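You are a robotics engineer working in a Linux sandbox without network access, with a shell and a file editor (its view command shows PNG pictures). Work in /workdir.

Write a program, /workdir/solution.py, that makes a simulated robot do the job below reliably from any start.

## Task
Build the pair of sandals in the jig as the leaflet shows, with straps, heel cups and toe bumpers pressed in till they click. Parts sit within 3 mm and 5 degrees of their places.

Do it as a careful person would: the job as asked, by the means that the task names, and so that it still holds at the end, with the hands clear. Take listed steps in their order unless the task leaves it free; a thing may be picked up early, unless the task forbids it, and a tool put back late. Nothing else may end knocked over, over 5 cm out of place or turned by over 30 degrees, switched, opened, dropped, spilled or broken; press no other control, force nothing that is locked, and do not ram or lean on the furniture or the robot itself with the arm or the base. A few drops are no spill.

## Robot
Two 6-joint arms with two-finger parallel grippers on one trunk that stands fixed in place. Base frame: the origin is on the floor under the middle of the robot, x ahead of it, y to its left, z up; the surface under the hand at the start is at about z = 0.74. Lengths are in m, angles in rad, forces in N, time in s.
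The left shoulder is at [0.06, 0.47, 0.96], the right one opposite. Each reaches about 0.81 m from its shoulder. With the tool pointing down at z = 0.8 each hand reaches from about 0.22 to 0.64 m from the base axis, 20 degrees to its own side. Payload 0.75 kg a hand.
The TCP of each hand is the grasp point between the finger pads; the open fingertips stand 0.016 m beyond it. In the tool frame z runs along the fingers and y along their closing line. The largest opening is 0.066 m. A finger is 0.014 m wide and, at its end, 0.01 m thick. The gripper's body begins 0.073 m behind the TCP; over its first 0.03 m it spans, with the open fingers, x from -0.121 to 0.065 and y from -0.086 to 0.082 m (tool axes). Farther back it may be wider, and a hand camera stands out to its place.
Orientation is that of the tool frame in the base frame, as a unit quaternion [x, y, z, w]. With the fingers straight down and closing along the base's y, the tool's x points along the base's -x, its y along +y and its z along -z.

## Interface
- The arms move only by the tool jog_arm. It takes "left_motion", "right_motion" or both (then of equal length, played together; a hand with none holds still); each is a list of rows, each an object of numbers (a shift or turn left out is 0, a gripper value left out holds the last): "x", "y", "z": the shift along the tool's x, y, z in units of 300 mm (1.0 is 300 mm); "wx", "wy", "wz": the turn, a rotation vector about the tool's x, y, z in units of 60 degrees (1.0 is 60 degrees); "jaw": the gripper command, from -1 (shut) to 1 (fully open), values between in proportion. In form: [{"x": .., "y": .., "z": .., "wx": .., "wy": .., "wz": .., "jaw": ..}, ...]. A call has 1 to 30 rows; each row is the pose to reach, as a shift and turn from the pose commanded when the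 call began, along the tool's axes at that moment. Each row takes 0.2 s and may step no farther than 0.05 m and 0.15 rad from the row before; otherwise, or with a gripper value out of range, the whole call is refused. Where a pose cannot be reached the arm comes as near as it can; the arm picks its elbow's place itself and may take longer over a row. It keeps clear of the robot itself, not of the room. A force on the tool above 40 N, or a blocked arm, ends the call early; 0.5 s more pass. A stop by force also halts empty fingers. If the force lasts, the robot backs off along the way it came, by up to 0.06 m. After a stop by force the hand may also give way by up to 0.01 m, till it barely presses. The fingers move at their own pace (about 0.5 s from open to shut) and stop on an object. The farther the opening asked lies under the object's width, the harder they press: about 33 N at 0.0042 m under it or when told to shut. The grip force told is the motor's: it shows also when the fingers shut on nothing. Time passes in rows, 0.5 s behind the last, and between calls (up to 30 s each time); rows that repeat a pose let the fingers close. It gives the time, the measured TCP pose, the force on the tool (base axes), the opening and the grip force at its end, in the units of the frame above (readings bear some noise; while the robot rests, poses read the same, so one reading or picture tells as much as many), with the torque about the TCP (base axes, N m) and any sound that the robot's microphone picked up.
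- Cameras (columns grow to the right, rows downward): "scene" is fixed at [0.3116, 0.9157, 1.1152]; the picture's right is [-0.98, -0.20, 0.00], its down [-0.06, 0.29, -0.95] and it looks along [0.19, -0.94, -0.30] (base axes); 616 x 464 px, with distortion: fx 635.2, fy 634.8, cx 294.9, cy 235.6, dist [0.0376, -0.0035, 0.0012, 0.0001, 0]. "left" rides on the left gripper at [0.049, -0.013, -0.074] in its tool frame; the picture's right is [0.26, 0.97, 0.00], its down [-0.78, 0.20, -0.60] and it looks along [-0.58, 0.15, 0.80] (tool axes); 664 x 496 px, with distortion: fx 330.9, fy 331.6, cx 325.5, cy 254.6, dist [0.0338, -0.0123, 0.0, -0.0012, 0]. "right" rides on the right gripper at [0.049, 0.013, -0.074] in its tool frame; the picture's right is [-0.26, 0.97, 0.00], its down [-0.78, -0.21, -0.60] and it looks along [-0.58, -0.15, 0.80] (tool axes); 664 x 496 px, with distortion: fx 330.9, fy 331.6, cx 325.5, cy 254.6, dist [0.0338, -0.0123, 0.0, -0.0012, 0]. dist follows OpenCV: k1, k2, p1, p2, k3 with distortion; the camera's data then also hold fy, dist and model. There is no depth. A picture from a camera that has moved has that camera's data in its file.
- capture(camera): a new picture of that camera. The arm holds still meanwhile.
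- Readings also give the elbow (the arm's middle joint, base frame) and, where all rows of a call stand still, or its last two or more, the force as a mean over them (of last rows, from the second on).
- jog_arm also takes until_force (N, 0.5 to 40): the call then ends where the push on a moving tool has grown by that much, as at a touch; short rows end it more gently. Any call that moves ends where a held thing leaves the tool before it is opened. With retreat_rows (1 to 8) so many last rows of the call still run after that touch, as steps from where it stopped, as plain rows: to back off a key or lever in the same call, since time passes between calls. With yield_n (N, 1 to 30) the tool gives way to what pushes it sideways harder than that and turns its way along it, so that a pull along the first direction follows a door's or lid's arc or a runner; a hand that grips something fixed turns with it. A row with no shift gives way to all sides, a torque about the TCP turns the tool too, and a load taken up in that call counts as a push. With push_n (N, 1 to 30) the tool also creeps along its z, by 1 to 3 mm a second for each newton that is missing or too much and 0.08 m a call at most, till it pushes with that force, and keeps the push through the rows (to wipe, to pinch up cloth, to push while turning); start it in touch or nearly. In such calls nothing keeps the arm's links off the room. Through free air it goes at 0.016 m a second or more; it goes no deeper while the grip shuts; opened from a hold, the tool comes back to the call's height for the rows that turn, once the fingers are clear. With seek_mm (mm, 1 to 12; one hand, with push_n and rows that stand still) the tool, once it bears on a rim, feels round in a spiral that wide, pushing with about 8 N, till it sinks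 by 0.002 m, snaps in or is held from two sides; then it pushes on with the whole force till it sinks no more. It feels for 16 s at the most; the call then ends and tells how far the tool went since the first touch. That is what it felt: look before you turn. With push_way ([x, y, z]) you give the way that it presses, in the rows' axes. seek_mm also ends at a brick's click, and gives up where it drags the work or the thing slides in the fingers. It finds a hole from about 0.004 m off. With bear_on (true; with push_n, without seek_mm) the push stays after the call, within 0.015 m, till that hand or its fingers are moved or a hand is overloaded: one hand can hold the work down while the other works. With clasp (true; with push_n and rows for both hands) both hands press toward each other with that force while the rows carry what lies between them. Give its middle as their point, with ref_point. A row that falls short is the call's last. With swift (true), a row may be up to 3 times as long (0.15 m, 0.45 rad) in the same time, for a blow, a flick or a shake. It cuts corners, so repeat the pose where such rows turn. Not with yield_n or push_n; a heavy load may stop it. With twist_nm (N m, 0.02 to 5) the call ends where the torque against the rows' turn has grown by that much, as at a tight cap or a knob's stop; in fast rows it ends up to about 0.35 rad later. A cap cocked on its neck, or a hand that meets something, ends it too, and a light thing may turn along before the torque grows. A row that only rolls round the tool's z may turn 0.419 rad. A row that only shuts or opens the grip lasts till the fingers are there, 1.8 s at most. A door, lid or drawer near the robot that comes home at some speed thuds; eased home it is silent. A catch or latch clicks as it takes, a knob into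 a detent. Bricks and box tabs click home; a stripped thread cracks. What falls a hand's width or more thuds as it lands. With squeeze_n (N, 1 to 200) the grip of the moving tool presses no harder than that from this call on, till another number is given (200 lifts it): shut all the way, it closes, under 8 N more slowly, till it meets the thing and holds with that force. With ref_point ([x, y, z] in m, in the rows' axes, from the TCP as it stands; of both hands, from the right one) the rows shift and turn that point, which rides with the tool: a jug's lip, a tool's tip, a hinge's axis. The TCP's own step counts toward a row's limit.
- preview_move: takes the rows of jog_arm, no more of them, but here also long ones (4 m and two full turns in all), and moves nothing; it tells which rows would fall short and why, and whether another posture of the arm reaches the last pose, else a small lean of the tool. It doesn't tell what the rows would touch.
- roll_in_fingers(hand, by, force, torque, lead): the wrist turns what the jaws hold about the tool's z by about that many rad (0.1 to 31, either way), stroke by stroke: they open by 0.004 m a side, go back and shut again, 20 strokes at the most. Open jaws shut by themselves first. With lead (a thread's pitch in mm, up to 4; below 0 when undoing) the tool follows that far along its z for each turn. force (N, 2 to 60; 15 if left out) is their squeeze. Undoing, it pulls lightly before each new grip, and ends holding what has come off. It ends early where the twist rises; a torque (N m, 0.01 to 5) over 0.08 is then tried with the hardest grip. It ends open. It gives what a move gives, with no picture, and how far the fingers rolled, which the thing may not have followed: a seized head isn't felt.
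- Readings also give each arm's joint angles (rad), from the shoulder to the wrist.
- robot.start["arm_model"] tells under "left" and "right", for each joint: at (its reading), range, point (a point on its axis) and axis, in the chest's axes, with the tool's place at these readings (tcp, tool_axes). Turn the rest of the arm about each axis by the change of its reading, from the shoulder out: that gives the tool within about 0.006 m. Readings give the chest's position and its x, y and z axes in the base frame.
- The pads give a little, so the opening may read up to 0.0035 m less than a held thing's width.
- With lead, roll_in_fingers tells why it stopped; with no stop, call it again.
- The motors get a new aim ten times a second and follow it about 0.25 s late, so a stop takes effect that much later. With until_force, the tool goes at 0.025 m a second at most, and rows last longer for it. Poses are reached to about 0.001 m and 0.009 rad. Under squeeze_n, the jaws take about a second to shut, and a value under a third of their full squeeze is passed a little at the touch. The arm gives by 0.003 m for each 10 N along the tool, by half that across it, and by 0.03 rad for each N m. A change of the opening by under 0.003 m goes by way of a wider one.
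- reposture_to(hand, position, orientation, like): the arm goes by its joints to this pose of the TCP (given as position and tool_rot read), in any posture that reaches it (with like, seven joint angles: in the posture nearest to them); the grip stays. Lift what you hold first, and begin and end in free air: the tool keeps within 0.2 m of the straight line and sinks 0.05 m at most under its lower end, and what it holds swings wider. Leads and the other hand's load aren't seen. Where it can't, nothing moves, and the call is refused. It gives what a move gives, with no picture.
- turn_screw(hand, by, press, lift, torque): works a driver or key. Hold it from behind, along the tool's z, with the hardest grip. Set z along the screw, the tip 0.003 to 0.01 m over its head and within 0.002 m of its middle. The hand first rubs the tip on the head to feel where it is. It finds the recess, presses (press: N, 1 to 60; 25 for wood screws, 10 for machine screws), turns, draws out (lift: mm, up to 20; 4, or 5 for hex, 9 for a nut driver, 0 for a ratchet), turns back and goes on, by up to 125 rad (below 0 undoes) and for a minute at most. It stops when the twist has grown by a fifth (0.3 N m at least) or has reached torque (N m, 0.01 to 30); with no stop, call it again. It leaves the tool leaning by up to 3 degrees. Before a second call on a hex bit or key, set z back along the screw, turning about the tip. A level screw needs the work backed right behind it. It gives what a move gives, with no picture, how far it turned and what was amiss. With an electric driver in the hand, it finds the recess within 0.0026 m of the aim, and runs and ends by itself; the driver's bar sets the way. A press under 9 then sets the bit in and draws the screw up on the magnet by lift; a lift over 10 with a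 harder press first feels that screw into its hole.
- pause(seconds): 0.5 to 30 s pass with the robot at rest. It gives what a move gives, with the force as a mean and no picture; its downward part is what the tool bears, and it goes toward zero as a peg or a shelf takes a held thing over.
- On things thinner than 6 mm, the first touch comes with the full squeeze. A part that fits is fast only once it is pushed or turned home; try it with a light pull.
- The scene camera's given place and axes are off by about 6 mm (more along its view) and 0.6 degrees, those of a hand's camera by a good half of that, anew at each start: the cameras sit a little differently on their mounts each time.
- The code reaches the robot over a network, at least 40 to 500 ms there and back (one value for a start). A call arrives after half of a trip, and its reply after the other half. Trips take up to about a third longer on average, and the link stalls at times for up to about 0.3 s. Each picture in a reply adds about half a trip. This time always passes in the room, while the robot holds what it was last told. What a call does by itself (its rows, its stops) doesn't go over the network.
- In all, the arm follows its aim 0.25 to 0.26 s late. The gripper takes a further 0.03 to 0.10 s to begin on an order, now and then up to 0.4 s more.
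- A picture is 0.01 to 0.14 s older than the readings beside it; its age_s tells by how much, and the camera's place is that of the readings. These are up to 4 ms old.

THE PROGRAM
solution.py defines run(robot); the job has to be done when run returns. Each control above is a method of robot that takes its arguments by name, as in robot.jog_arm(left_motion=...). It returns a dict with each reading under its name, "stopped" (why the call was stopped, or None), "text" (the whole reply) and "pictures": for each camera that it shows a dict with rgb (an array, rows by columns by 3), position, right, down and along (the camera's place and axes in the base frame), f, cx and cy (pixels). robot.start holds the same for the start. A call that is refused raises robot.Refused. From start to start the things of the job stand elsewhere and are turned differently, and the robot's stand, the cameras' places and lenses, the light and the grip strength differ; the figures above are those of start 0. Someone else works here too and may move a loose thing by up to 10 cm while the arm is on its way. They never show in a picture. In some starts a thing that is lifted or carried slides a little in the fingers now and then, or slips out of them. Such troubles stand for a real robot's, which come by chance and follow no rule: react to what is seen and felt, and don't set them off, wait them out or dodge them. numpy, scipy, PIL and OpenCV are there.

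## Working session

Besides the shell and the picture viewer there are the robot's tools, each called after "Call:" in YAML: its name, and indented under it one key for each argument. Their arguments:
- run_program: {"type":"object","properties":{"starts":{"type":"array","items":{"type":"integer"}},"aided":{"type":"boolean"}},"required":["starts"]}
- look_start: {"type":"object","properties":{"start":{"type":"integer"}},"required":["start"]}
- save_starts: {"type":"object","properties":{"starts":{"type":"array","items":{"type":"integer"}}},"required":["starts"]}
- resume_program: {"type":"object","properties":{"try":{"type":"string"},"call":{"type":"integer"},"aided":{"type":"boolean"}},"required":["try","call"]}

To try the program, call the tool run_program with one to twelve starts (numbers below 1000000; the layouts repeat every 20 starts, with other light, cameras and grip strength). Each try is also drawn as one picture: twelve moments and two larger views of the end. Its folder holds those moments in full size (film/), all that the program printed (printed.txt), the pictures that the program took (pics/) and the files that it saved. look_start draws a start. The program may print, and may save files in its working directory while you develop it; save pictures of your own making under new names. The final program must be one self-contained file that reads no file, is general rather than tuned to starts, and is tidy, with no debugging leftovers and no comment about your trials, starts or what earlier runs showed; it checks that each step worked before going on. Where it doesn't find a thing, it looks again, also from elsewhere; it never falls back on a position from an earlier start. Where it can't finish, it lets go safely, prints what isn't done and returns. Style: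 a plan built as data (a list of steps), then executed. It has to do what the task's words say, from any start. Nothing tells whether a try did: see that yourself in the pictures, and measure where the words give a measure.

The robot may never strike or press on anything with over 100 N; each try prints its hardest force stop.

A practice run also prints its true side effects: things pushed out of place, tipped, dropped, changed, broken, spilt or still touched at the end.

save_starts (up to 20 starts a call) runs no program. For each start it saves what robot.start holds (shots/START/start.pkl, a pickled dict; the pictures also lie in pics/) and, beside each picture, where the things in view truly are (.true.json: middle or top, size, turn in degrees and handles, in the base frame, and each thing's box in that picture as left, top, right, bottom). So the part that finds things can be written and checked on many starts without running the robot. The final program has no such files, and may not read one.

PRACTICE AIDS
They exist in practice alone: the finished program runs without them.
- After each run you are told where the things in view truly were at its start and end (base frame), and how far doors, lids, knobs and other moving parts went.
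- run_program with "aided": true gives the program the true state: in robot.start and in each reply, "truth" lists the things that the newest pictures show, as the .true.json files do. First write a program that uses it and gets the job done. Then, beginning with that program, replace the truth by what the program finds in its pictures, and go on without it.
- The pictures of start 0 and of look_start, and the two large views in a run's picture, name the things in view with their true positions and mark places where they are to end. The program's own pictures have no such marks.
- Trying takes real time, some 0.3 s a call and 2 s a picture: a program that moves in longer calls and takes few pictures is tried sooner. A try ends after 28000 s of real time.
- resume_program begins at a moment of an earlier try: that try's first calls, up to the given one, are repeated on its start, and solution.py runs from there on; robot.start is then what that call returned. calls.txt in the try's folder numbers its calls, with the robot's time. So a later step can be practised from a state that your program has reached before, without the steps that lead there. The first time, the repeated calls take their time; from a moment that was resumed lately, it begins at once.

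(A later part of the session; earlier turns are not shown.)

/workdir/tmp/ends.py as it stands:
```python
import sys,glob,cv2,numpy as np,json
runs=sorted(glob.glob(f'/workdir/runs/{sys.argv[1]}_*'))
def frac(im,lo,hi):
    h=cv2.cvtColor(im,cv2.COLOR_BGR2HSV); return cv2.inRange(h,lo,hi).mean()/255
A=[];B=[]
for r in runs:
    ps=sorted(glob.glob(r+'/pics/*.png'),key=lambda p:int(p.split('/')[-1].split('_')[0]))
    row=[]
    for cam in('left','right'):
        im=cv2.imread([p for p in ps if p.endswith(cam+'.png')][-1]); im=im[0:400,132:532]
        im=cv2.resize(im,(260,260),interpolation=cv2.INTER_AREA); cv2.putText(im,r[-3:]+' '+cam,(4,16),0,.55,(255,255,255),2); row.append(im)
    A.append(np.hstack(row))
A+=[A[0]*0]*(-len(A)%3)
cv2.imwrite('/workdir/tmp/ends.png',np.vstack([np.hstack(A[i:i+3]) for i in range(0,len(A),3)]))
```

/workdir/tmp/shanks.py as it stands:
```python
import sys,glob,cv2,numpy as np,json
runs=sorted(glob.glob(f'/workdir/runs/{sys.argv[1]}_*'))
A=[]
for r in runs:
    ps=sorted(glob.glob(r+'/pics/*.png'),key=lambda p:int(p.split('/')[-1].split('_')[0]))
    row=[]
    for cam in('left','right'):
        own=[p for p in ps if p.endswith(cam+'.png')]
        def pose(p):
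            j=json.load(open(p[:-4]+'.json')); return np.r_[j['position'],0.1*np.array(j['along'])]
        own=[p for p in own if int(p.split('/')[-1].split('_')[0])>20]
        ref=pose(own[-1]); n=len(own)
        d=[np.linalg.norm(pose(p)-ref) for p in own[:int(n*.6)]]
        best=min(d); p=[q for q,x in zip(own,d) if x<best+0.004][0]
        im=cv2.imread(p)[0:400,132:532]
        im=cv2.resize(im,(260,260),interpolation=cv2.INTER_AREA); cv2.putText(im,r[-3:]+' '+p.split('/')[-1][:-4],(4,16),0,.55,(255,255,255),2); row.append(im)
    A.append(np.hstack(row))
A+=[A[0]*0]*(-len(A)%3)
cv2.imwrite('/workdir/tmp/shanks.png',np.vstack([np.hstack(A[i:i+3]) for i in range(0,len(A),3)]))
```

View /workdir/tmp/ends.png

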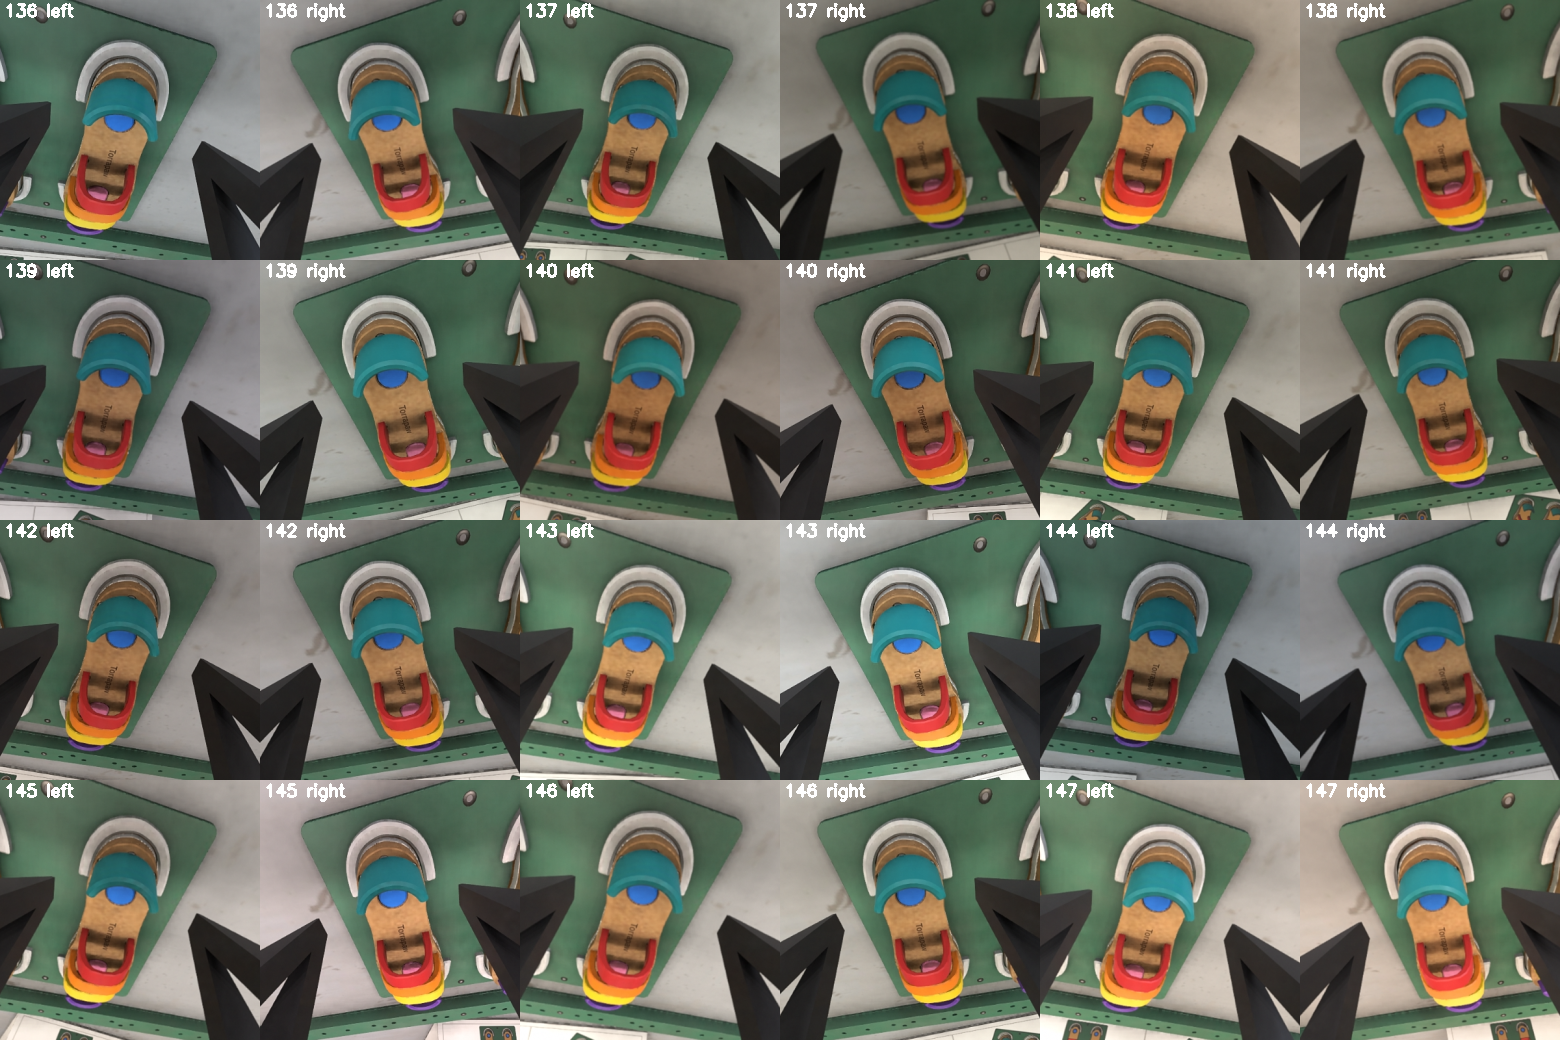

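View /workdir/tmp/shanks.png

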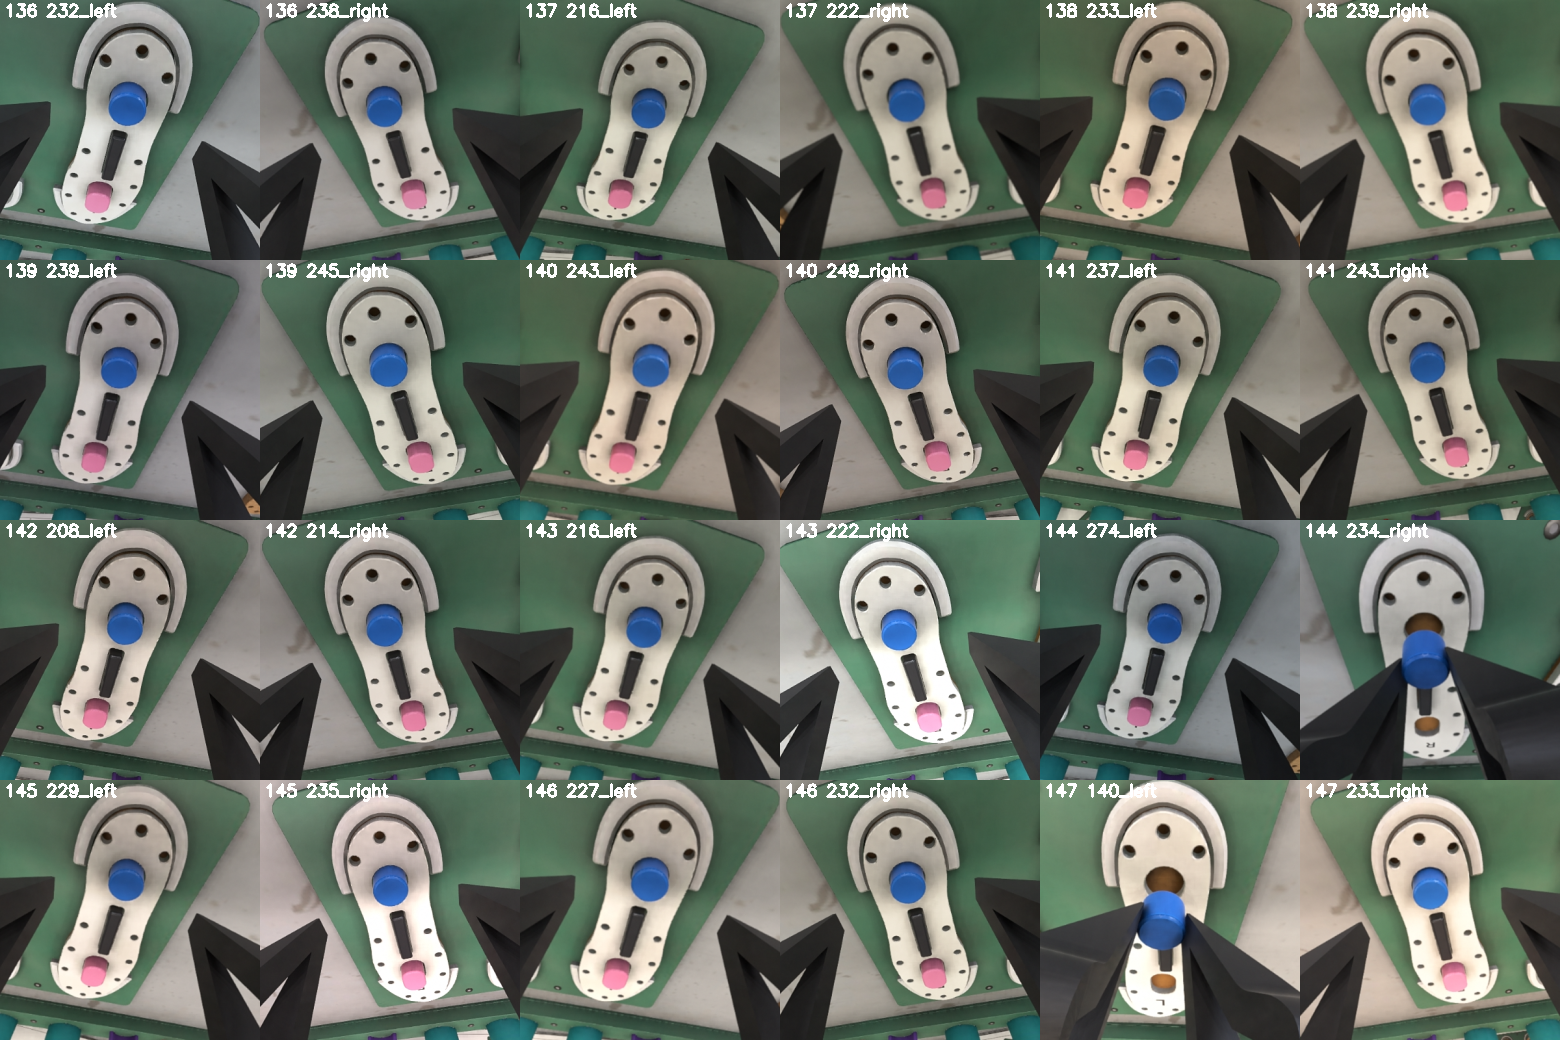

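Call:
run_program:
  starts: [148,149,150,151,152,153,154,155,156,157,158,159]

```text
start 148: the program ran to its end; ended at 976 s after 444 calls; force stops 0; side effects: none; picture: runs/039_start148/film.png
truly, at the start (base frame, m): left outsole middle [0.478, 0.139, 0.746], turned 5.0 degrees; left footbed middle [0.453, 0.261, 0.746], turned -9.0 degrees; heel cushion middle [0.342, 0.339, 0.75], turned -11.0 degrees; ball cushion middle [0.443, 0.379, 0.75], turned 19.0 degrees; shank middle [0.531, 0.371, 0.747], turned -14.0 degrees; right outsole middle [0.442, -0.24, 0.746], turned 10.0 degrees; right footbed middle [0.437, -0.37, 0.746], turned -2.0 degrees; heel cushion middle [0.469, -0.489, 0.75], turned 3.0 degrees; ball cushion middle [0.412, -0.483, 0.75], turned -3.0 degrees; shank middle [0.592, -0.449, 0.747], turned -16.0 degrees; heel cup middle [0.64, -0.007, 0.77], turned 0.0 degrees; toe bumper middle [0.64, 0.076, 0.762], turned 0.0 degrees; instep strap middle [0.64, 0.159, 0.777], turned 0.0 degrees; middle strap middle [0.64, 0.242, 0.772], turned 0.0 degrees; toe strap middle [0.64, 0.325, 0.768], turned 0.0 degrees; heel cup middle [0.64, -0.093, 0.77], turned 0.0 degrees
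truly, at the end (base frame, m): left outsole middle [0.464, 0.01, 0.751], turned 1.0 degrees; left footbed middle [0.464, 0.01, 0.763], turned 1.0 degrees; heel cushion middle [0.399, 0.012, 0.76], turned -9.0 degrees; ball cushion middle [0.5, 0.011, 0.76], turned 1.0 degrees; right outsole middle [0.464, -0.11, 0.751], turned 0.0 degrees; right footbed middle [0.464, -0.111, 0.763], turned -1.0 degrees; heel cushion middle [0.399, -0.112, 0.76], turned 0.0 degrees; ball cushion middle [0.5, -0.11, 0.76], turned -1.0 degrees; heel cup middle [0.378, 0.011, 0.777], turned 1.0 degrees; toe bumper middle [0.551, 0.006, 0.769], turned 1.0 degrees; instep strap middle [0.451, 0.012, 0.784], turned 1.0 degrees; middle strap middle [0.483, 0.012, 0.779], turned 1.0 degrees; toe strap middle [0.515, 0.009, 0.774], turned 1.0 degrees; heel cup middle [0.378, -0.112, 0.777], turned 0.0 degrees; toe bumper middle [0.551, -0.106, 0.769], turned 0.0 degrees; instep strap middle [0.451, -0.113, 0.784], turned 0.0 degrees
Both sandals are built.

start 149: the program ran to its end; ended at 1022 s after 475 calls; force stops 0; side effects: none; picture: runs/039_start149/film.png
truly, at the start (base frame, m): left outsole middle [0.46, 0.138, 0.746], turned 0.0 degrees; left footbed middle [0.492, 0.268, 0.746], turned -4.0 degrees; heel cushion middle [0.427, 0.387, 0.75], turned -26.0 degrees; ball cushion middle [0.352, 0.229, 0.75], turned 10.0 degrees; shank middle [0.488, 0.346, 0.747], turned -21.0 degrees; right outsole middle [0.461, -0.247, 0.746], turned 6.0 degrees; right footbed middle [0.436, -0.361, 0.746], turned 0.0 degrees; heel cushion middle [0.371, -0.467, 0.75], turned -35.0 degrees; ball cushion middle [0.434, -0.45, 0.75], turned 21.0 degrees;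 shank middle [0.574, -0.432, 0.747], turned -14.0 degrees; heel cup middle [0.64, -0.007, 0.77], turned 0.0 degrees; toe bumper middle [0.64, 0.076, 0.762], turned 0.0 degrees; instep strap middle [0.64, 0.159, 0.777], turned 0.0 degrees; middle strap middle [0.64, 0.242, 0.772], turned 0.0 degrees; toe strap middle [0.64, 0.325, 0.768], turned 0.0 degrees; heel cup middle [0.64, -0.093, 0.77], turned 0.0 degrees
truly, at the end (base frame, m): left outsole middle [0.464, 0.01, 0.751], turned 0.0 degrees; left footbed middle [0.464, 0.01, 0.763], turned 1.0 degrees; heel cushion middle [0.399, 0.012, 0.76], turned -22.0 degrees; ball cushion middle [0.5, 0.01, 0.76], turned 1.0 degrees; right outsole middle [0.464, -0.11, 0.751], turned 0.0 degrees; right footbed middle [0.464, -0.11, 0.763], turned 0.0 degrees; heel cushion middle [0.399, -0.112, 0.76], turned -45.0 degrees; ball cushion middle [0.5, -0.11, 0.76], turned -1.0 degrees; heel cup middle [0.378, 0.012, 0.777], turned 0.0 degrees; toe bumper middle [0.551, 0.006, 0.769], turned 0.0 degrees; instep strap middle [0.451, 0.012, 0.784], turned 1.0 degrees; middle strap middle [0.483, 0.012, 0.779], turned 0.0 degrees; toe strap middle [0.515, 0.009, 0.774], turned 1.0 degrees; heel cup middle [0.378, -0.112, 0.777], turned 0.0 degrees; toe bumper middle [0.551, -0.106, 0.769], turned -1.0 degrees; instep strap middle [0.451, -0.113, 0.784], turned 0.0 degrees
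Both sandals are built.

start 150: the program ran to its end; ended at 1078 s after 508 calls; force stops 0; side effects: none; picture: runs/039_start150/film.png
truly, at the start (base frame, m): left outsole middle [0.511, 0.129, 0.746], turned 3.0 degrees; left footbed middle [0.48, 0.259, 0.746], turned 7.0 degrees; heel cushion middle [0.455, 0.357, 0.75], turned 4.0 degrees; ball cushion middle [0.501, 0.388, 0.75], turned -25.0 degrees; shank middle [0.585, 0.375, 0.747], turned 18.0 degrees; right outsole middle [0.433, -0.226, 0.746], turned -4.0 degrees; right footbed middle [0.451, -0.369, 0.746], turned 2.0 degrees; heel cushion middle [0.431, -0.47, 0.75], turned 5.0 degrees; ball cushion middle [0.539, -0.479, 0.75], turned 11.0 degrees; shank middle [0.482, -0.48, 0.747], turned 29.0 degrees; heel cup middle [0.64, -0.007, 0.77], turned 0.0 degrees; toe bumper middle [0.64, 0.076, 0.762], turned 0.0 degrees; instep strap middle [0.64, 0.159, 0.777], turned 0.0 degrees; middle strap middle [0.64, 0.242, 0.772], turned 0.0 degrees; toe strap middle [0.64, 0.325, 0.768], turned 0.0 degrees; heel cup middle [0.64, -0.093, 0.77], turned 0.0 degrees
truly, at the end (base frame, m): left outsole middle [0.464, 0.01, 0.751], turned 1.0 degrees; left footbed middle [0.464, 0.01, 0.763], turned 1.0 degrees; heel cushion middle [0.4, 0.012, 0.76], turned 1.0 degrees; ball cushion middle [0.501, 0.01, 0.76], turned 2.0 degrees; right outsole middle [0.464, -0.11, 0.751], turned 0.0 degrees; right footbed middle [0.464, -0.111, 0.763], turned 0.0 degrees; heel cushion middle [0.4, -0.112, 0.76], turned -6.0 degrees; ball cushion middle [0.501, -0.111, 0.76], turned -1.0 degrees; heel cup middle [0.378, 0.011, 0.777], turned 0.0 degrees; toe bumper middle [0.551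, 0.006, 0.769], turned 1.0 degrees; instep strap middle [0.451, 0.012, 0.784], turned 1.0 degrees; middle strap middle [0.483, 0.012, 0.779], turned 1.0 degrees; toe strap middle [0.515, 0.009, 0.774], turned 1.0 degrees; heel cup middle [0.378, -0.112, 0.777], turned 0.0 degrees; toe bumper middle [0.551, -0.106, 0.769], turned 0.0 degrees; instep strap middle [0.451, -0.113, 0.784], turned -1.0 degrees
Both sandals are built.

start 151: the program ran to its end; ended at 993 s after 482 calls; force stops 0; side effects: none; picture: runs/039_start151/film.png
truly, at the start (base frame, m): left outsole middle [0.423, 0.144, 0.746], turned -1.0 degrees; left footbed middle [0.442, 0.237, 0.746], turned -1.0 degrees; heel cushion middle [0.482, 0.393, 0.75], turned 12.0 degrees; ball cushion middle [0.439, 0.303, 0.75], turned 10.0 degrees; shank middle [0.544, 0.31, 0.747], turned 19.0 degrees; right outsole middle [0.502, -0.23, 0.746], turned 8.0 degrees; right footbed middle [0.444, -0.375, 0.746], turned -1.0 degrees; heel cushion middle [0.403, -0.483, 0.75], turned -21.0 degrees; ball cushion middle [0.498, -0.488, 0.75], turned 6.0 degrees; shank middle [0.59, -0.364, 0.747], turned -34.0 degrees; heel cup middle [0.64, -0.007, 0.77], turned 0.0 degrees; toe bumper middle [0.64, 0.076, 0.762], turned 0.0 degrees; instep strap middle [0.64, 0.159, 0.777], turned 0.0 degrees; middle strap middle [0.64, 0.242, 0.772], turned 0.0 degrees; toe strap middle [0.64, 0.325, 0.768], turned 0.0 degrees; heel cup middle [0.64, -0.093, 0.77], turned 0.0 degrees
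truly, at the end (base frame, m): left outsole middle [0.464, 0.01, 0.751], turned 0.0 degrees; left footbed middle [0.464, 0.01, 0.763], turned 0.0 degrees; heel cushion middle [0.4, 0.012, 0.76], turned 3.0 degrees; ball cushion middle [0.501, 0.011, 0.76], turned 1.0 degrees; right outsole middle [0.464, -0.11, 0.751], turned 0.0 degrees; right footbed middle [0.465, -0.11, 0.763], turned 0.0 degrees; heel cushion middle [0.399, -0.112, 0.76], turned -21.0 degrees; ball cushion middle [0.5, -0.111, 0.76], turned -1.0 degrees; heel cup middle [0.378, 0.011, 0.777], turned 0.0 degrees; toe bumper middle [0.551, 0.006, 0.769], turned 1.0 degrees; instep strap middle [0.451, 0.012, 0.784], turned 1.0 degrees; middle strap middle [0.483, 0.012, 0.779], turned 0.0 degrees; toe strap middle [0.515, 0.009, 0.774], turned 1.0 degrees; heel cup middle [0.378, -0.112, 0.777], turned 0.0 degrees; toe bumper middle [0.551, -0.106, 0.769], turned -1.0 degrees; instep strap middle [0.451, -0.113, 0.784], turned -1.0 degrees
Both sandals are built.

start 152: the program ran to its end; ended at 996 s after 483 calls; force stops 0; side effects: none; picture: runs/039_start152/film.png
truly, at the start (base frame, m): left outsole middle [0.478, 0.139, 0.746], turned 1.0 degrees; left footbed middle [0.478, 0.243, 0.746], turned 2.0 degrees; heel cushion middle [0.374, 0.376, 0.75], turned 20.0 degrees; ball cushion middle [0.455, 0.384, 0.75], turned 32.0 degrees; shank middle [0.569, 0.313, 0.747], turned 23.0 degrees; right outsole middle [0.454, -0.242, 0.746], turned -6.0 degrees; right footbed middle [0.486, -0.355, 0.746], turned -5.0 degrees; heel cushion middle [0.352, -0.455, 0.75], turned -21.0 degrees; ball cushion middle [0.456, -0.476, 0.75], turned 25.0 degrees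; shank middle [0.527, -0.463, 0.747], turned 8.0 degrees; heel cup middle [0.64, -0.007, 0.77], turned 0.0 degrees; toe bumper middle [0.64, 0.076, 0.762], turned 0.0 degrees; instep strap middle [0.64, 0.159, 0.777], turned 0.0 degrees; middle strap middle [0.64, 0.242, 0.772], turned 0.0 degrees; toe strap middle [0.64, 0.325, 0.768], turned 0.0 degrees; heel cup middle [0.64, -0.093, 0.77], turned 0.0 degrees
truly, at the end (base frame, m): left outsole middle [0.464, 0.01, 0.751], turned 0.0 degrees; left footbed middle [0.464, 0.01, 0.763], turned 1.0 degrees; heel cushion middle [0.4, 0.011, 0.76], turned 23.0 degrees; ball cushion middle [0.501, 0.011, 0.76], turned 1.0 degrees; right outsole middle [0.464, -0.11, 0.751], turned 0.0 degrees; right footbed middle [0.464, -0.111, 0.763], turned 0.0 degrees; heel cushion middle [0.4, -0.112, 0.76], turned -22.0 degrees; ball cushion middle [0.501, -0.11, 0.76], turned -1.0 degrees; heel cup middle [0.378, 0.011, 0.777], turned 2.0 degrees; toe bumper middle [0.551, 0.006, 0.769], turned 1.0 degrees; instep strap middle [0.451, 0.012, 0.784], turned 1.0 degrees; middle strap middle [0.483, 0.012, 0.779], turned 1.0 degrees; toe strap middle [0.515, 0.009, 0.774], turned 1.0 degrees; heel cup middle [0.378, -0.112, 0.777], turned 0.0 degrees; toe bumper middle [0.551, -0.106, 0.769], turned 0.0 degrees; instep strap middle [0.451, -0.113, 0.784], turned -1.0 degrees
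Both sandals are built.

start 153: the program ran to its end; ended at 1105 s after 499 calls; force stops 0; side effects: none; picture: runs/039_start153/film.png
truly, at the start (base frame, m): left outsole middle [0.494, 0.12, 0.746], turned 0.0 degrees; left footbed middle [0.479, 0.258, 0.746], turned -8.0 degrees; heel cushion middle [0.47, 0.383, 0.75], turned 24.0 degrees; ball cushion middle [0.402, 0.384, 0.75], turned -11.0 degrees; shank middle [0.505, 0.329, 0.747], turned 2.0 degrees; right outsole middle [0.491, -0.242, 0.746], turned 8.0 degrees; right footbed middle [0.454, -0.353, 0.746], turned 5.0 degrees; heel cushion middle [0.347, -0.449, 0.75], turned -14.0 degrees; ball cushion middle [0.431, -0.457, 0.75], turned 10.0 degrees; shank middle [0.581, -0.428, 0.747], turned 11.0 degrees; heel cup middle [0.64, -0.007, 0.77], turned 0.0 degrees; toe bumper middle [0.64, 0.076, 0.762], turned 0.0 degrees; instep strap middle [0.64, 0.159, 0.777], turned 0.0 degrees; middle strap middle [0.64, 0.242, 0.772], turned 0.0 degrees; toe strap middle [0.64, 0.325, 0.768], turned 0.0 degrees; heel cup middle [0.64, -0.093, 0.77], turned 0.0 degrees
truly, at the end (base frame, m): left outsole middle [0.465, 0.01, 0.751], turned 0.0 degrees; left footbed middle [0.465, 0.01, 0.763], turned 1.0 degrees; heel cushion middle [0.4, 0.011, 0.76], turned 23.0 degrees; ball cushion middle [0.501, 0.009, 0.76], turned 0.0 degrees; right outsole middle [0.464, -0.111, 0.751], turned 0.0 degrees; right footbed middle [0.464, -0.111, 0.763], turned 0.0 degrees; heel cushion middle [0.399, -0.113, 0.76], turned -28.0 degrees; ball cushion middle [0.5, -0.11, 0.76], turned 0.0 degrees; heel cup middle [0.379, 0.011, 0.777], turned 0.0 degrees; toe bumper middle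 [0.551, 0.006, 0.769], turned 0.0 degrees; instep strap middle [0.451, 0.012, 0.784], turned 1.0 degrees; middle strap middle [0.483, 0.011, 0.779], turned 1.0 degrees; toe strap middle [0.515, 0.008, 0.774], turned 1.0 degrees; heel cup middle [0.378, -0.112, 0.777], turned 0.0 degrees; toe bumper middle [0.551, -0.106, 0.769], turned 0.0 degrees; instep strap middle [0.451, -0.113, 0.784], turned 0.0 degrees
Both sandals are built.

start 154: the program ran to its end; ended at 1056 s after 507 calls; force stops 0; side effects: none; picture: runs/039_start154/film.png
truly, at the start (base frame, m): left outsole middle [0.471, 0.141, 0.746], turned -1.0 degrees; left footbed middle [0.46, 0.255, 0.746], turned 6.0 degrees; heel cushion middle [0.387, 0.351, 0.75], turned -1.0 degrees; ball cushion middle [0.476, 0.376, 0.75], turned -4.0 degrees; shank middle [0.544, 0.348, 0.747], turned -2.0 degrees; right outsole middle [0.489, -0.232, 0.746], turned -5.0 degrees; right footbed middle [0.477, -0.334, 0.746], turned -2.0 degrees; heel cushion middle [0.42, -0.465, 0.75], turned -28.0 degrees; ball cushion middle [0.475, -0.485, 0.75], turned -36.0 degrees; shank middle [0.577, -0.47, 0.747], turned -11.0 degrees; heel cup middle [0.64, -0.007, 0.77], turned 0.0 degrees; toe bumper middle [0.64, 0.076, 0.762], turned 0.0 degrees; instep strap middle [0.64, 0.159, 0.777], turned 0.0 degrees; middle strap middle [0.64, 0.242, 0.772], turned 0.0 degrees; toe strap middle [0.64, 0.325, 0.768], turned 0.0 degrees; heel cup middle [0.64, -0.093, 0.77], turned 0.0 degrees
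truly, at the end (base frame, m): left outsole middle [0.464, 0.01, 0.751], turned 0.0 degrees; left footbed middle [0.464, 0.01, 0.763], turned 1.0 degrees; heel cushion middle [0.4, 0.012, 0.76], turned 1.0 degrees; ball cushion middle [0.501, 0.011, 0.76], turned 0.0 degrees; right outsole middle [0.464, -0.11, 0.751], turned 0.0 degrees; right footbed middle [0.464, -0.11, 0.763], turned 0.0 degrees; heel cushion middle [0.4, -0.112, 0.76], turned -23.0 degrees; ball cushion middle [0.501, -0.11, 0.76], turned -1.0 degrees; heel cup middle [0.378, 0.012, 0.777], turned 1.0 degrees; toe bumper middle [0.551, 0.006, 0.769], turned 1.0 degrees; instep strap middle [0.451, 0.012, 0.784], turned 1.0 degrees; middle strap middle [0.483, 0.012, 0.779], turned 1.0 degrees; toe strap middle [0.515, 0.009, 0.774], turned 1.0 degrees; heel cup middle [0.378, -0.112, 0.777], turned 0.0 degrees; toe bumper middle [0.551, -0.106, 0.769], turned 1.0 degrees; instep strap middle [0.451, -0.112, 0.784], turned 0.0 degrees
Trouble: the left middle strap slipped from the fingers.
Both sandals are built.

start 155: the program ran to its end; ended at 1047 s after 475 calls; force stops 0; side effects: none; picture: runs/039_start155/film.png
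truly, at the start (base frame, m): left outsole middle [0.481, 0.135, 0.746], turned -7.0 degrees; left footbed middle [0.501, 0.25, 0.746], turned 0.0 degrees; heel cushion middle [0.349, 0.36, 0.75], turned -21.0 degrees; ball cushion middle [0.429, 0.375, 0.75], turned 10.0 degrees; shank middle [0.566, 0.378, 0.747], turned 30.0 degrees; right outsole middle [0.492, -0.249, 0.746], turned 6.0 degrees; right footbed middle [0.501, -0.368, 0.746], turned 1.0 degrees; heel cushion middle [0.361, -0.403, 0.75], turned 30.0 degrees; ball cushion middle [0.444, -0.471, 0.75], turned -4.0 degrees; shank middle [0.531, -0.442, 0.747], turned -29.0 degrees; heel cup middle [0.64, -0.007, 0.77], turned 0.0 degrees; toe bumper middle [0.64, 0.076, 0.762], turned 0.0 degrees; instep strap middle [0.64, 0.159, 0.777], turned 0.0 degrees; middle strap middle [0.64, 0.242, 0.772], turned 0.0 degrees; toe strap middle [0.64, 0.325, 0.768], turned 0.0 degrees; heel cup middle [0.64, -0.093, 0.77], turned 0.0 degrees
truly, at the end (base frame, m): left outsole middle [0.465, 0.01, 0.751], turned 0.0 degrees; left footbed middle [0.464, 0.01, 0.763], turned 0.0 degrees; heel cushion middle [0.4, 0.011, 0.76], turned -22.0 degrees; ball cushion middle [0.501, 0.01, 0.76], turned 1.0 degrees; right outsole middle [0.464, -0.11, 0.751], turned -1.0 degrees; right footbed middle [0.464, -0.111, 0.763], turned -1.0 degrees; heel cushion middle [0.399, -0.112, 0.76], turned 44.0 degrees; ball cushion middle [0.5, -0.111, 0.76], turned -1.0 degrees; heel cup middle [0.378, 0.011, 0.777], turned 0.0 degrees; toe bumper middle [0.551, 0.006, 0.769], turned 0.0 degrees; instep strap middle [0.451, 0.012, 0.784], turned 1.0 degrees; middle strap middle [0.483, 0.011, 0.779], turned 1.0 degrees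; toe strap middle [0.515, 0.009, 0.774], turned 1.0 degrees; heel cup middle [0.378, -0.111, 0.777], turned -1.0 degrees; toe bumper middle [0.551, -0.106, 0.769], turned 0.0 degrees; instep strap middle [0.451, -0.112, 0.784], turned -1.0 degrees
Both sandals are built.

start 156: the program ran to its end; ended at 1228 s after 540 calls; force stops 0; side effects: none; picture: runs/039_start156/film.png
truly, at the start (base frame, m): left outsole middle [0.48, 0.133, 0.746], turned -4.0 degrees; left footbed middle [0.429, 0.255, 0.746], turned 6.0 degrees; heel cushion middle [0.361, 0.377, 0.75], turned -33.0 degrees; ball cushion middle [0.447, 0.383, 0.75], turned -24.0 degrees; shank middle [0.522, 0.336, 0.747], turned -14.0 degrees; right outsole middle [0.441, -0.227, 0.746], turned 3.0 degrees; right footbed middle [0.434, -0.363, 0.746], turned 2.0 degrees; heel cushion middle [0.382, -0.456, 0.75], turned -8.0 degrees; ball cushion middle [0.449, -0.472, 0.75], turned -28.0 degrees; shank middle [0.527, -0.455, 0.747], turned -27.0 degrees; heel cup middle [0.64, -0.007, 0.77], turned 0.0 degrees; toe bumper middle [0.64, 0.076, 0.762], turned 0.0 degrees; instep strap middle [0.64, 0.159, 0.777], turned 0.0 degrees; middle strap middle [0.64, 0.242, 0.772], turned 0.0 degrees; toe strap middle [0.64, 0.325, 0.768], turned 0.0 degrees; heel cup middle [0.64, -0.093, 0.77], turned 0.0 degrees
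truly, at the end (base frame, m): left outsole middle [0.464, 0.01, 0.751], turned 0.0 degrees; left footbed middle [0.464, 0.01, 0.763], turned 0.0 degrees; heel cushion middle [0.4, 0.011, 0.76], turned -22.0 degrees; ball cushion middle [0.501, 0.01, 0.76], turned 1.0 degrees; right outsole middle [0.464, -0.11, 0.751], turned 0.0 degrees; right footbed middle [0.464, -0.111, 0.763], turned 0.0 degrees; heel cushion middle [0.399, -0.113, 0.76], turned -3.0 degrees; ball cushion middle [0.5, -0.111, 0.76], turned 0.0 degrees; heel cup middle [0.378, 0.011, 0.777], turned 1.0 degrees; toe bumper middle [0.551, 0.006, 0.769], turned 0.0 degrees; instep strap middle [0.451, 0.012, 0.784], turned 0.0 degrees; middle strap middle [0.483, 0.011, 0.779], turned 0.0 degrees; toe strap middle [0.515, 0.009, 0.774], turned 1.0 degrees; heel cup middle [0.378, -0.112, 0.777], turned 0.0 degrees; toe bumper middle [0.551, -0.106, 0.769], turned 0.0 degrees; instep strap middle [0.451, -0.113, 0.784], turned 0.0 degrees
Both sandals are built.

start 157: the program ran to its end; ended at 1127 s after 501 calls; force stops 0; side effects: none; picture: runs/039_start157/film.png
truly, at the start (base frame, m): left outsole middle [0.461, 0.141, 0.746], turned 0.0 degrees; left footbed middle [0.445, 0.269, 0.746], turned 0.0 degrees; heel cushion middle [0.351, 0.368, 0.75], turned -12.0 degrees; ball cushion middle [0.441, 0.363, 0.75], turned 19.0 degrees; shank middle [0.552, 0.363, 0.747], turned 5.0 degrees; right outsole middle [0.441, -0.221, 0.746], turned -2.0 degrees; right footbed middle [0.44, -0.323, 0.746], turned 5.0 degrees; heel cushion middle [0.338, -0.48, 0.75], turned 11.0 degrees; ball cushion middle [0.448, -0.427, 0.75], turned 15.0 degrees; shank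 middle [0.522, -0.413, 0.747], turned -6.0 degrees; heel cup middle [0.64, -0.007, 0.77], turned 0.0 degrees; toe bumper middle [0.64, 0.076, 0.762], turned 0.0 degrees; instep strap middle [0.64, 0.159, 0.777], turned 0.0 degrees; middle strap middle [0.64, 0.242, 0.772], turned 0.0 degrees; toe strap middle [0.64, 0.325, 0.768], turned 0.0 degrees; heel cup middle [0.64, -0.093, 0.77], turned 0.0 degrees
truly, at the end (base frame, m): left outsole middle [0.465, 0.01, 0.751], turned 1.0 degrees; left footbed middle [0.465, 0.01, 0.763], turned 1.0 degrees; heel cushion middle [0.4, 0.011, 0.76], turned -21.0 degrees; ball cushion middle [0.501, 0.011, 0.76], turned 2.0 degrees; right outsole middle [0.464, -0.111, 0.751], turned 0.0 degrees; right footbed middle [0.464, -0.111, 0.763], turned 0.0 degrees; heel cushion middle [0.4, -0.113, 0.76], turned 0.0 degrees; ball cushion middle [0.501, -0.11, 0.76], turned -1.0 degrees; heel cup middle [0.378, 0.011, 0.777], turned 1.0 degrees; toe bumper middle [0.551, 0.006, 0.769], turned 1.0 degrees; instep strap middle [0.451, 0.012, 0.784], turned 1.0 degrees; middle strap middle [0.483, 0.012, 0.779], turned 1.0 degrees; toe strap middle [0.515, 0.009, 0.774], turned 1.0 degrees; heel cup middle [0.378, -0.112, 0.777], turned 0.0 degrees; toe bumper middle [0.551, -0.106, 0.769], turned 0.0 degrees; instep strap middle [0.451, -0.113, 0.784], turned 0.0 degrees
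Both sandals are built.

start 158: the program ran to its end; ended at 1209 s after 553 calls; force stops 0; side effects: none; picture: runs/039_start158/film.png
truly, at the start (base frame, m): left outsole middle [0.493, 0.152, 0.746], turned -3.0 degrees; left footbed middle [0.488, 0.265, 0.746], turned 4.0 degrees; heel cushion middle [0.342, 0.258, 0.75], turned 2.0 degrees; ball cushion middle [0.453, 0.375, 0.75], turned 11.0 degrees; shank middle [0.564, 0.366, 0.747], turned 3.0 degrees; right outsole middle [0.453, -0.256, 0.746], turned 1.0 degrees; right footbed middle [0.428, -0.363, 0.746], turned -4.0 degrees; heel cushion middle [0.404, -0.493, 0.75], turned -11.0 degrees; ball cushion middle [0.464, -0.489, 0.75], turned -38.0 degrees; shank middle [0.491, -0.439, 0.747], turned 25.0 degrees; heel cup middle [0.64, -0.007, 0.77], turned 0.0 degrees; toe bumper middle [0.64, 0.076, 0.762], turned 0.0 degrees; instep strap middle [0.64, 0.159, 0.777], turned 0.0 degrees; middle strap middle [0.64, 0.242, 0.772], turned 0.0 degrees; toe strap middle [0.64, 0.325, 0.768], turned 0.0 degrees; heel cup middle [0.64, -0.093, 0.77], turned 0.0 degrees
truly, at the end (base frame, m): left outsole middle [0.465, 0.01, 0.751], turned 0.0 degrees; left footbed middle [0.465, 0.01, 0.763], turned 0.0 degrees; heel cushion middle [0.4, 0.011, 0.76], turned 1.0 degrees; ball cushion middle [0.501, 0.01, 0.76], turned 1.0 degrees; right outsole middle [0.465, -0.11, 0.751], turned 0.0 degrees; right footbed middle [0.465, -0.11, 0.763], turned -1.0 degrees; heel cushion middle [0.4, -0.112, 0.76], turned -22.0 degrees; ball cushion middle [0.501, -0.11, 0.76], turned -1.0 degrees; heel cup middle [0.378, 0.011, 0.777], turned 0.0 degrees; toe bumper middle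 [0.551, 0.006, 0.769], turned 0.0 degrees; instep strap middle [0.451, 0.012, 0.784], turned 1.0 degrees; middle strap middle [0.483, 0.012, 0.779], turned 1.0 degrees; toe strap middle [0.515, 0.009, 0.774], turned 1.0 degrees; heel cup middle [0.378, -0.111, 0.777], turned 0.0 degrees; toe bumper middle [0.551, -0.106, 0.769], turned -1.0 degrees; instep strap middle [0.451, -0.112, 0.784], turned -1.0 degrees
Both sandals are built.

start 159: the program ran to its end; ended at 1204 s after 500 calls; force stops 0; side effects: none; picture: runs/039_start159/film.png
truly, at the start (base frame, m): left outsole middle [0.496, 0.141, 0.746], turned 1.0 degrees; left footbed middle [0.487, 0.256, 0.746], turned -4.0 degrees; heel cushion middle [0.345, 0.351, 0.75], turned 23.0 degrees; ball cushion middle [0.503, 0.388, 0.75], turned 4.0 degrees; shank middle [0.409, 0.346, 0.747], turned -29.0 degrees; right outsole middle [0.427, -0.256, 0.746], turned 1.0 degrees; right footbed middle [0.461, -0.358, 0.746], turned 3.0 degrees; heel cushion middle [0.383, -0.438, 0.75], turned -16.0 degrees; ball cushion middle [0.436, -0.459, 0.75], turned 22.0 degrees; shank middle [0.52, -0.467, 0.747], turned -21.0 degrees; heel cup middle [0.64, -0.007, 0.77], turned 0.0 degrees; toe bumper middle [0.64, 0.076, 0.762], turned 0.0 degrees; instep strap middle [0.64, 0.159, 0.777], turned 0.0 degrees; middle strap middle [0.64, 0.242, 0.772], turned 0.0 degrees; toe strap middle [0.64, 0.325, 0.768], turned 0.0 degrees; heel cup middle [0.64, -0.093, 0.77], turned 0.0 degrees
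truly, at the end (base frame, m): left outsole middle [0.465, 0.01, 0.751], turned 0.0 degrees; left footbed middle [0.465, 0.009, 0.763], turned 0.0 degrees; heel cushion middle [0.4, 0.011, 0.76], turned 23.0 degrees; ball cushion middle [0.501, 0.009, 0.76], turned 0.0 degrees; right outsole middle [0.464, -0.111, 0.751], turned 0.0 degrees; right footbed middle [0.464, -0.111, 0.763], turned 0.0 degrees; heel cushion middle [0.399, -0.113, 0.76], turned -20.0 degrees; ball cushion middle [0.5, -0.111, 0.76], turned 0.0 degrees; heel cup middle [0.379, 0.011, 0.777], turned 0.0 degrees; toe bumper middle [0.551, 0.005, 0.769], turned 1.0 degrees; instep strap middle [0.451, 0.012, 0.784], turned 1.0 degrees; middle strap middle [0.483, 0.011, 0.779], turned 1.0 degrees; toe strap middle [0.515, 0.008, 0.774], turned 1.0 degrees; heel cup middle [0.378, -0.112, 0.777], turned 0.0 degrees; toe bumper middle [0.551, -0.106, 0.769], turned 0.0 degrees; instep strap middle [0.451, -0.113, 0.784], turned 0.0 degrees
Both sandals are built.
```

```bash
cd /workdir && cmp solution.py tmp/final_038.py && echo "solution.py == final_038"; python tmp/ends.py 039; python tmp/shanks.py 039; cat runs/039_*/printed.txt | sort | uniq -c; cat runs/038_*/printed.txt | sort | uniq -c; for r in runs/038_* runs/039_*; do echo -n "$(basename $r):$(wc -l < $r/calls.txt) "; done
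```

```text
solution.py == final_038
     12 Both sandals are built.
      1 Trouble: the left middle strap slipped from the fingers.
     12 Both sandals are built.
      2 Trouble: the left footbed slipped from the fingers.
      1 Trouble: the left middle strap slipped from the fingers.
      1 Trouble: the left toe strap slipped from the fingers.
      1 Trouble: the right heel cup slipped from the fingers.
      2 Trouble: the right outsole slipped from the fingers.
038_start136:574 038_start137:517 038_start138:518 038_start139:582 038_start140:552 038_start141:506 038_start142:471 038_start143:504 038_start144:545 038_start145:504 038_start146:546 038_start147:479 039_start148:444 039_start149:475 039_start150:508 039_start151:482 039_start152:483 039_start153:499 039_start154:507 039_start155:475 039_start156:540 039_start157:501 039_start158:553 039_start159:500 
```

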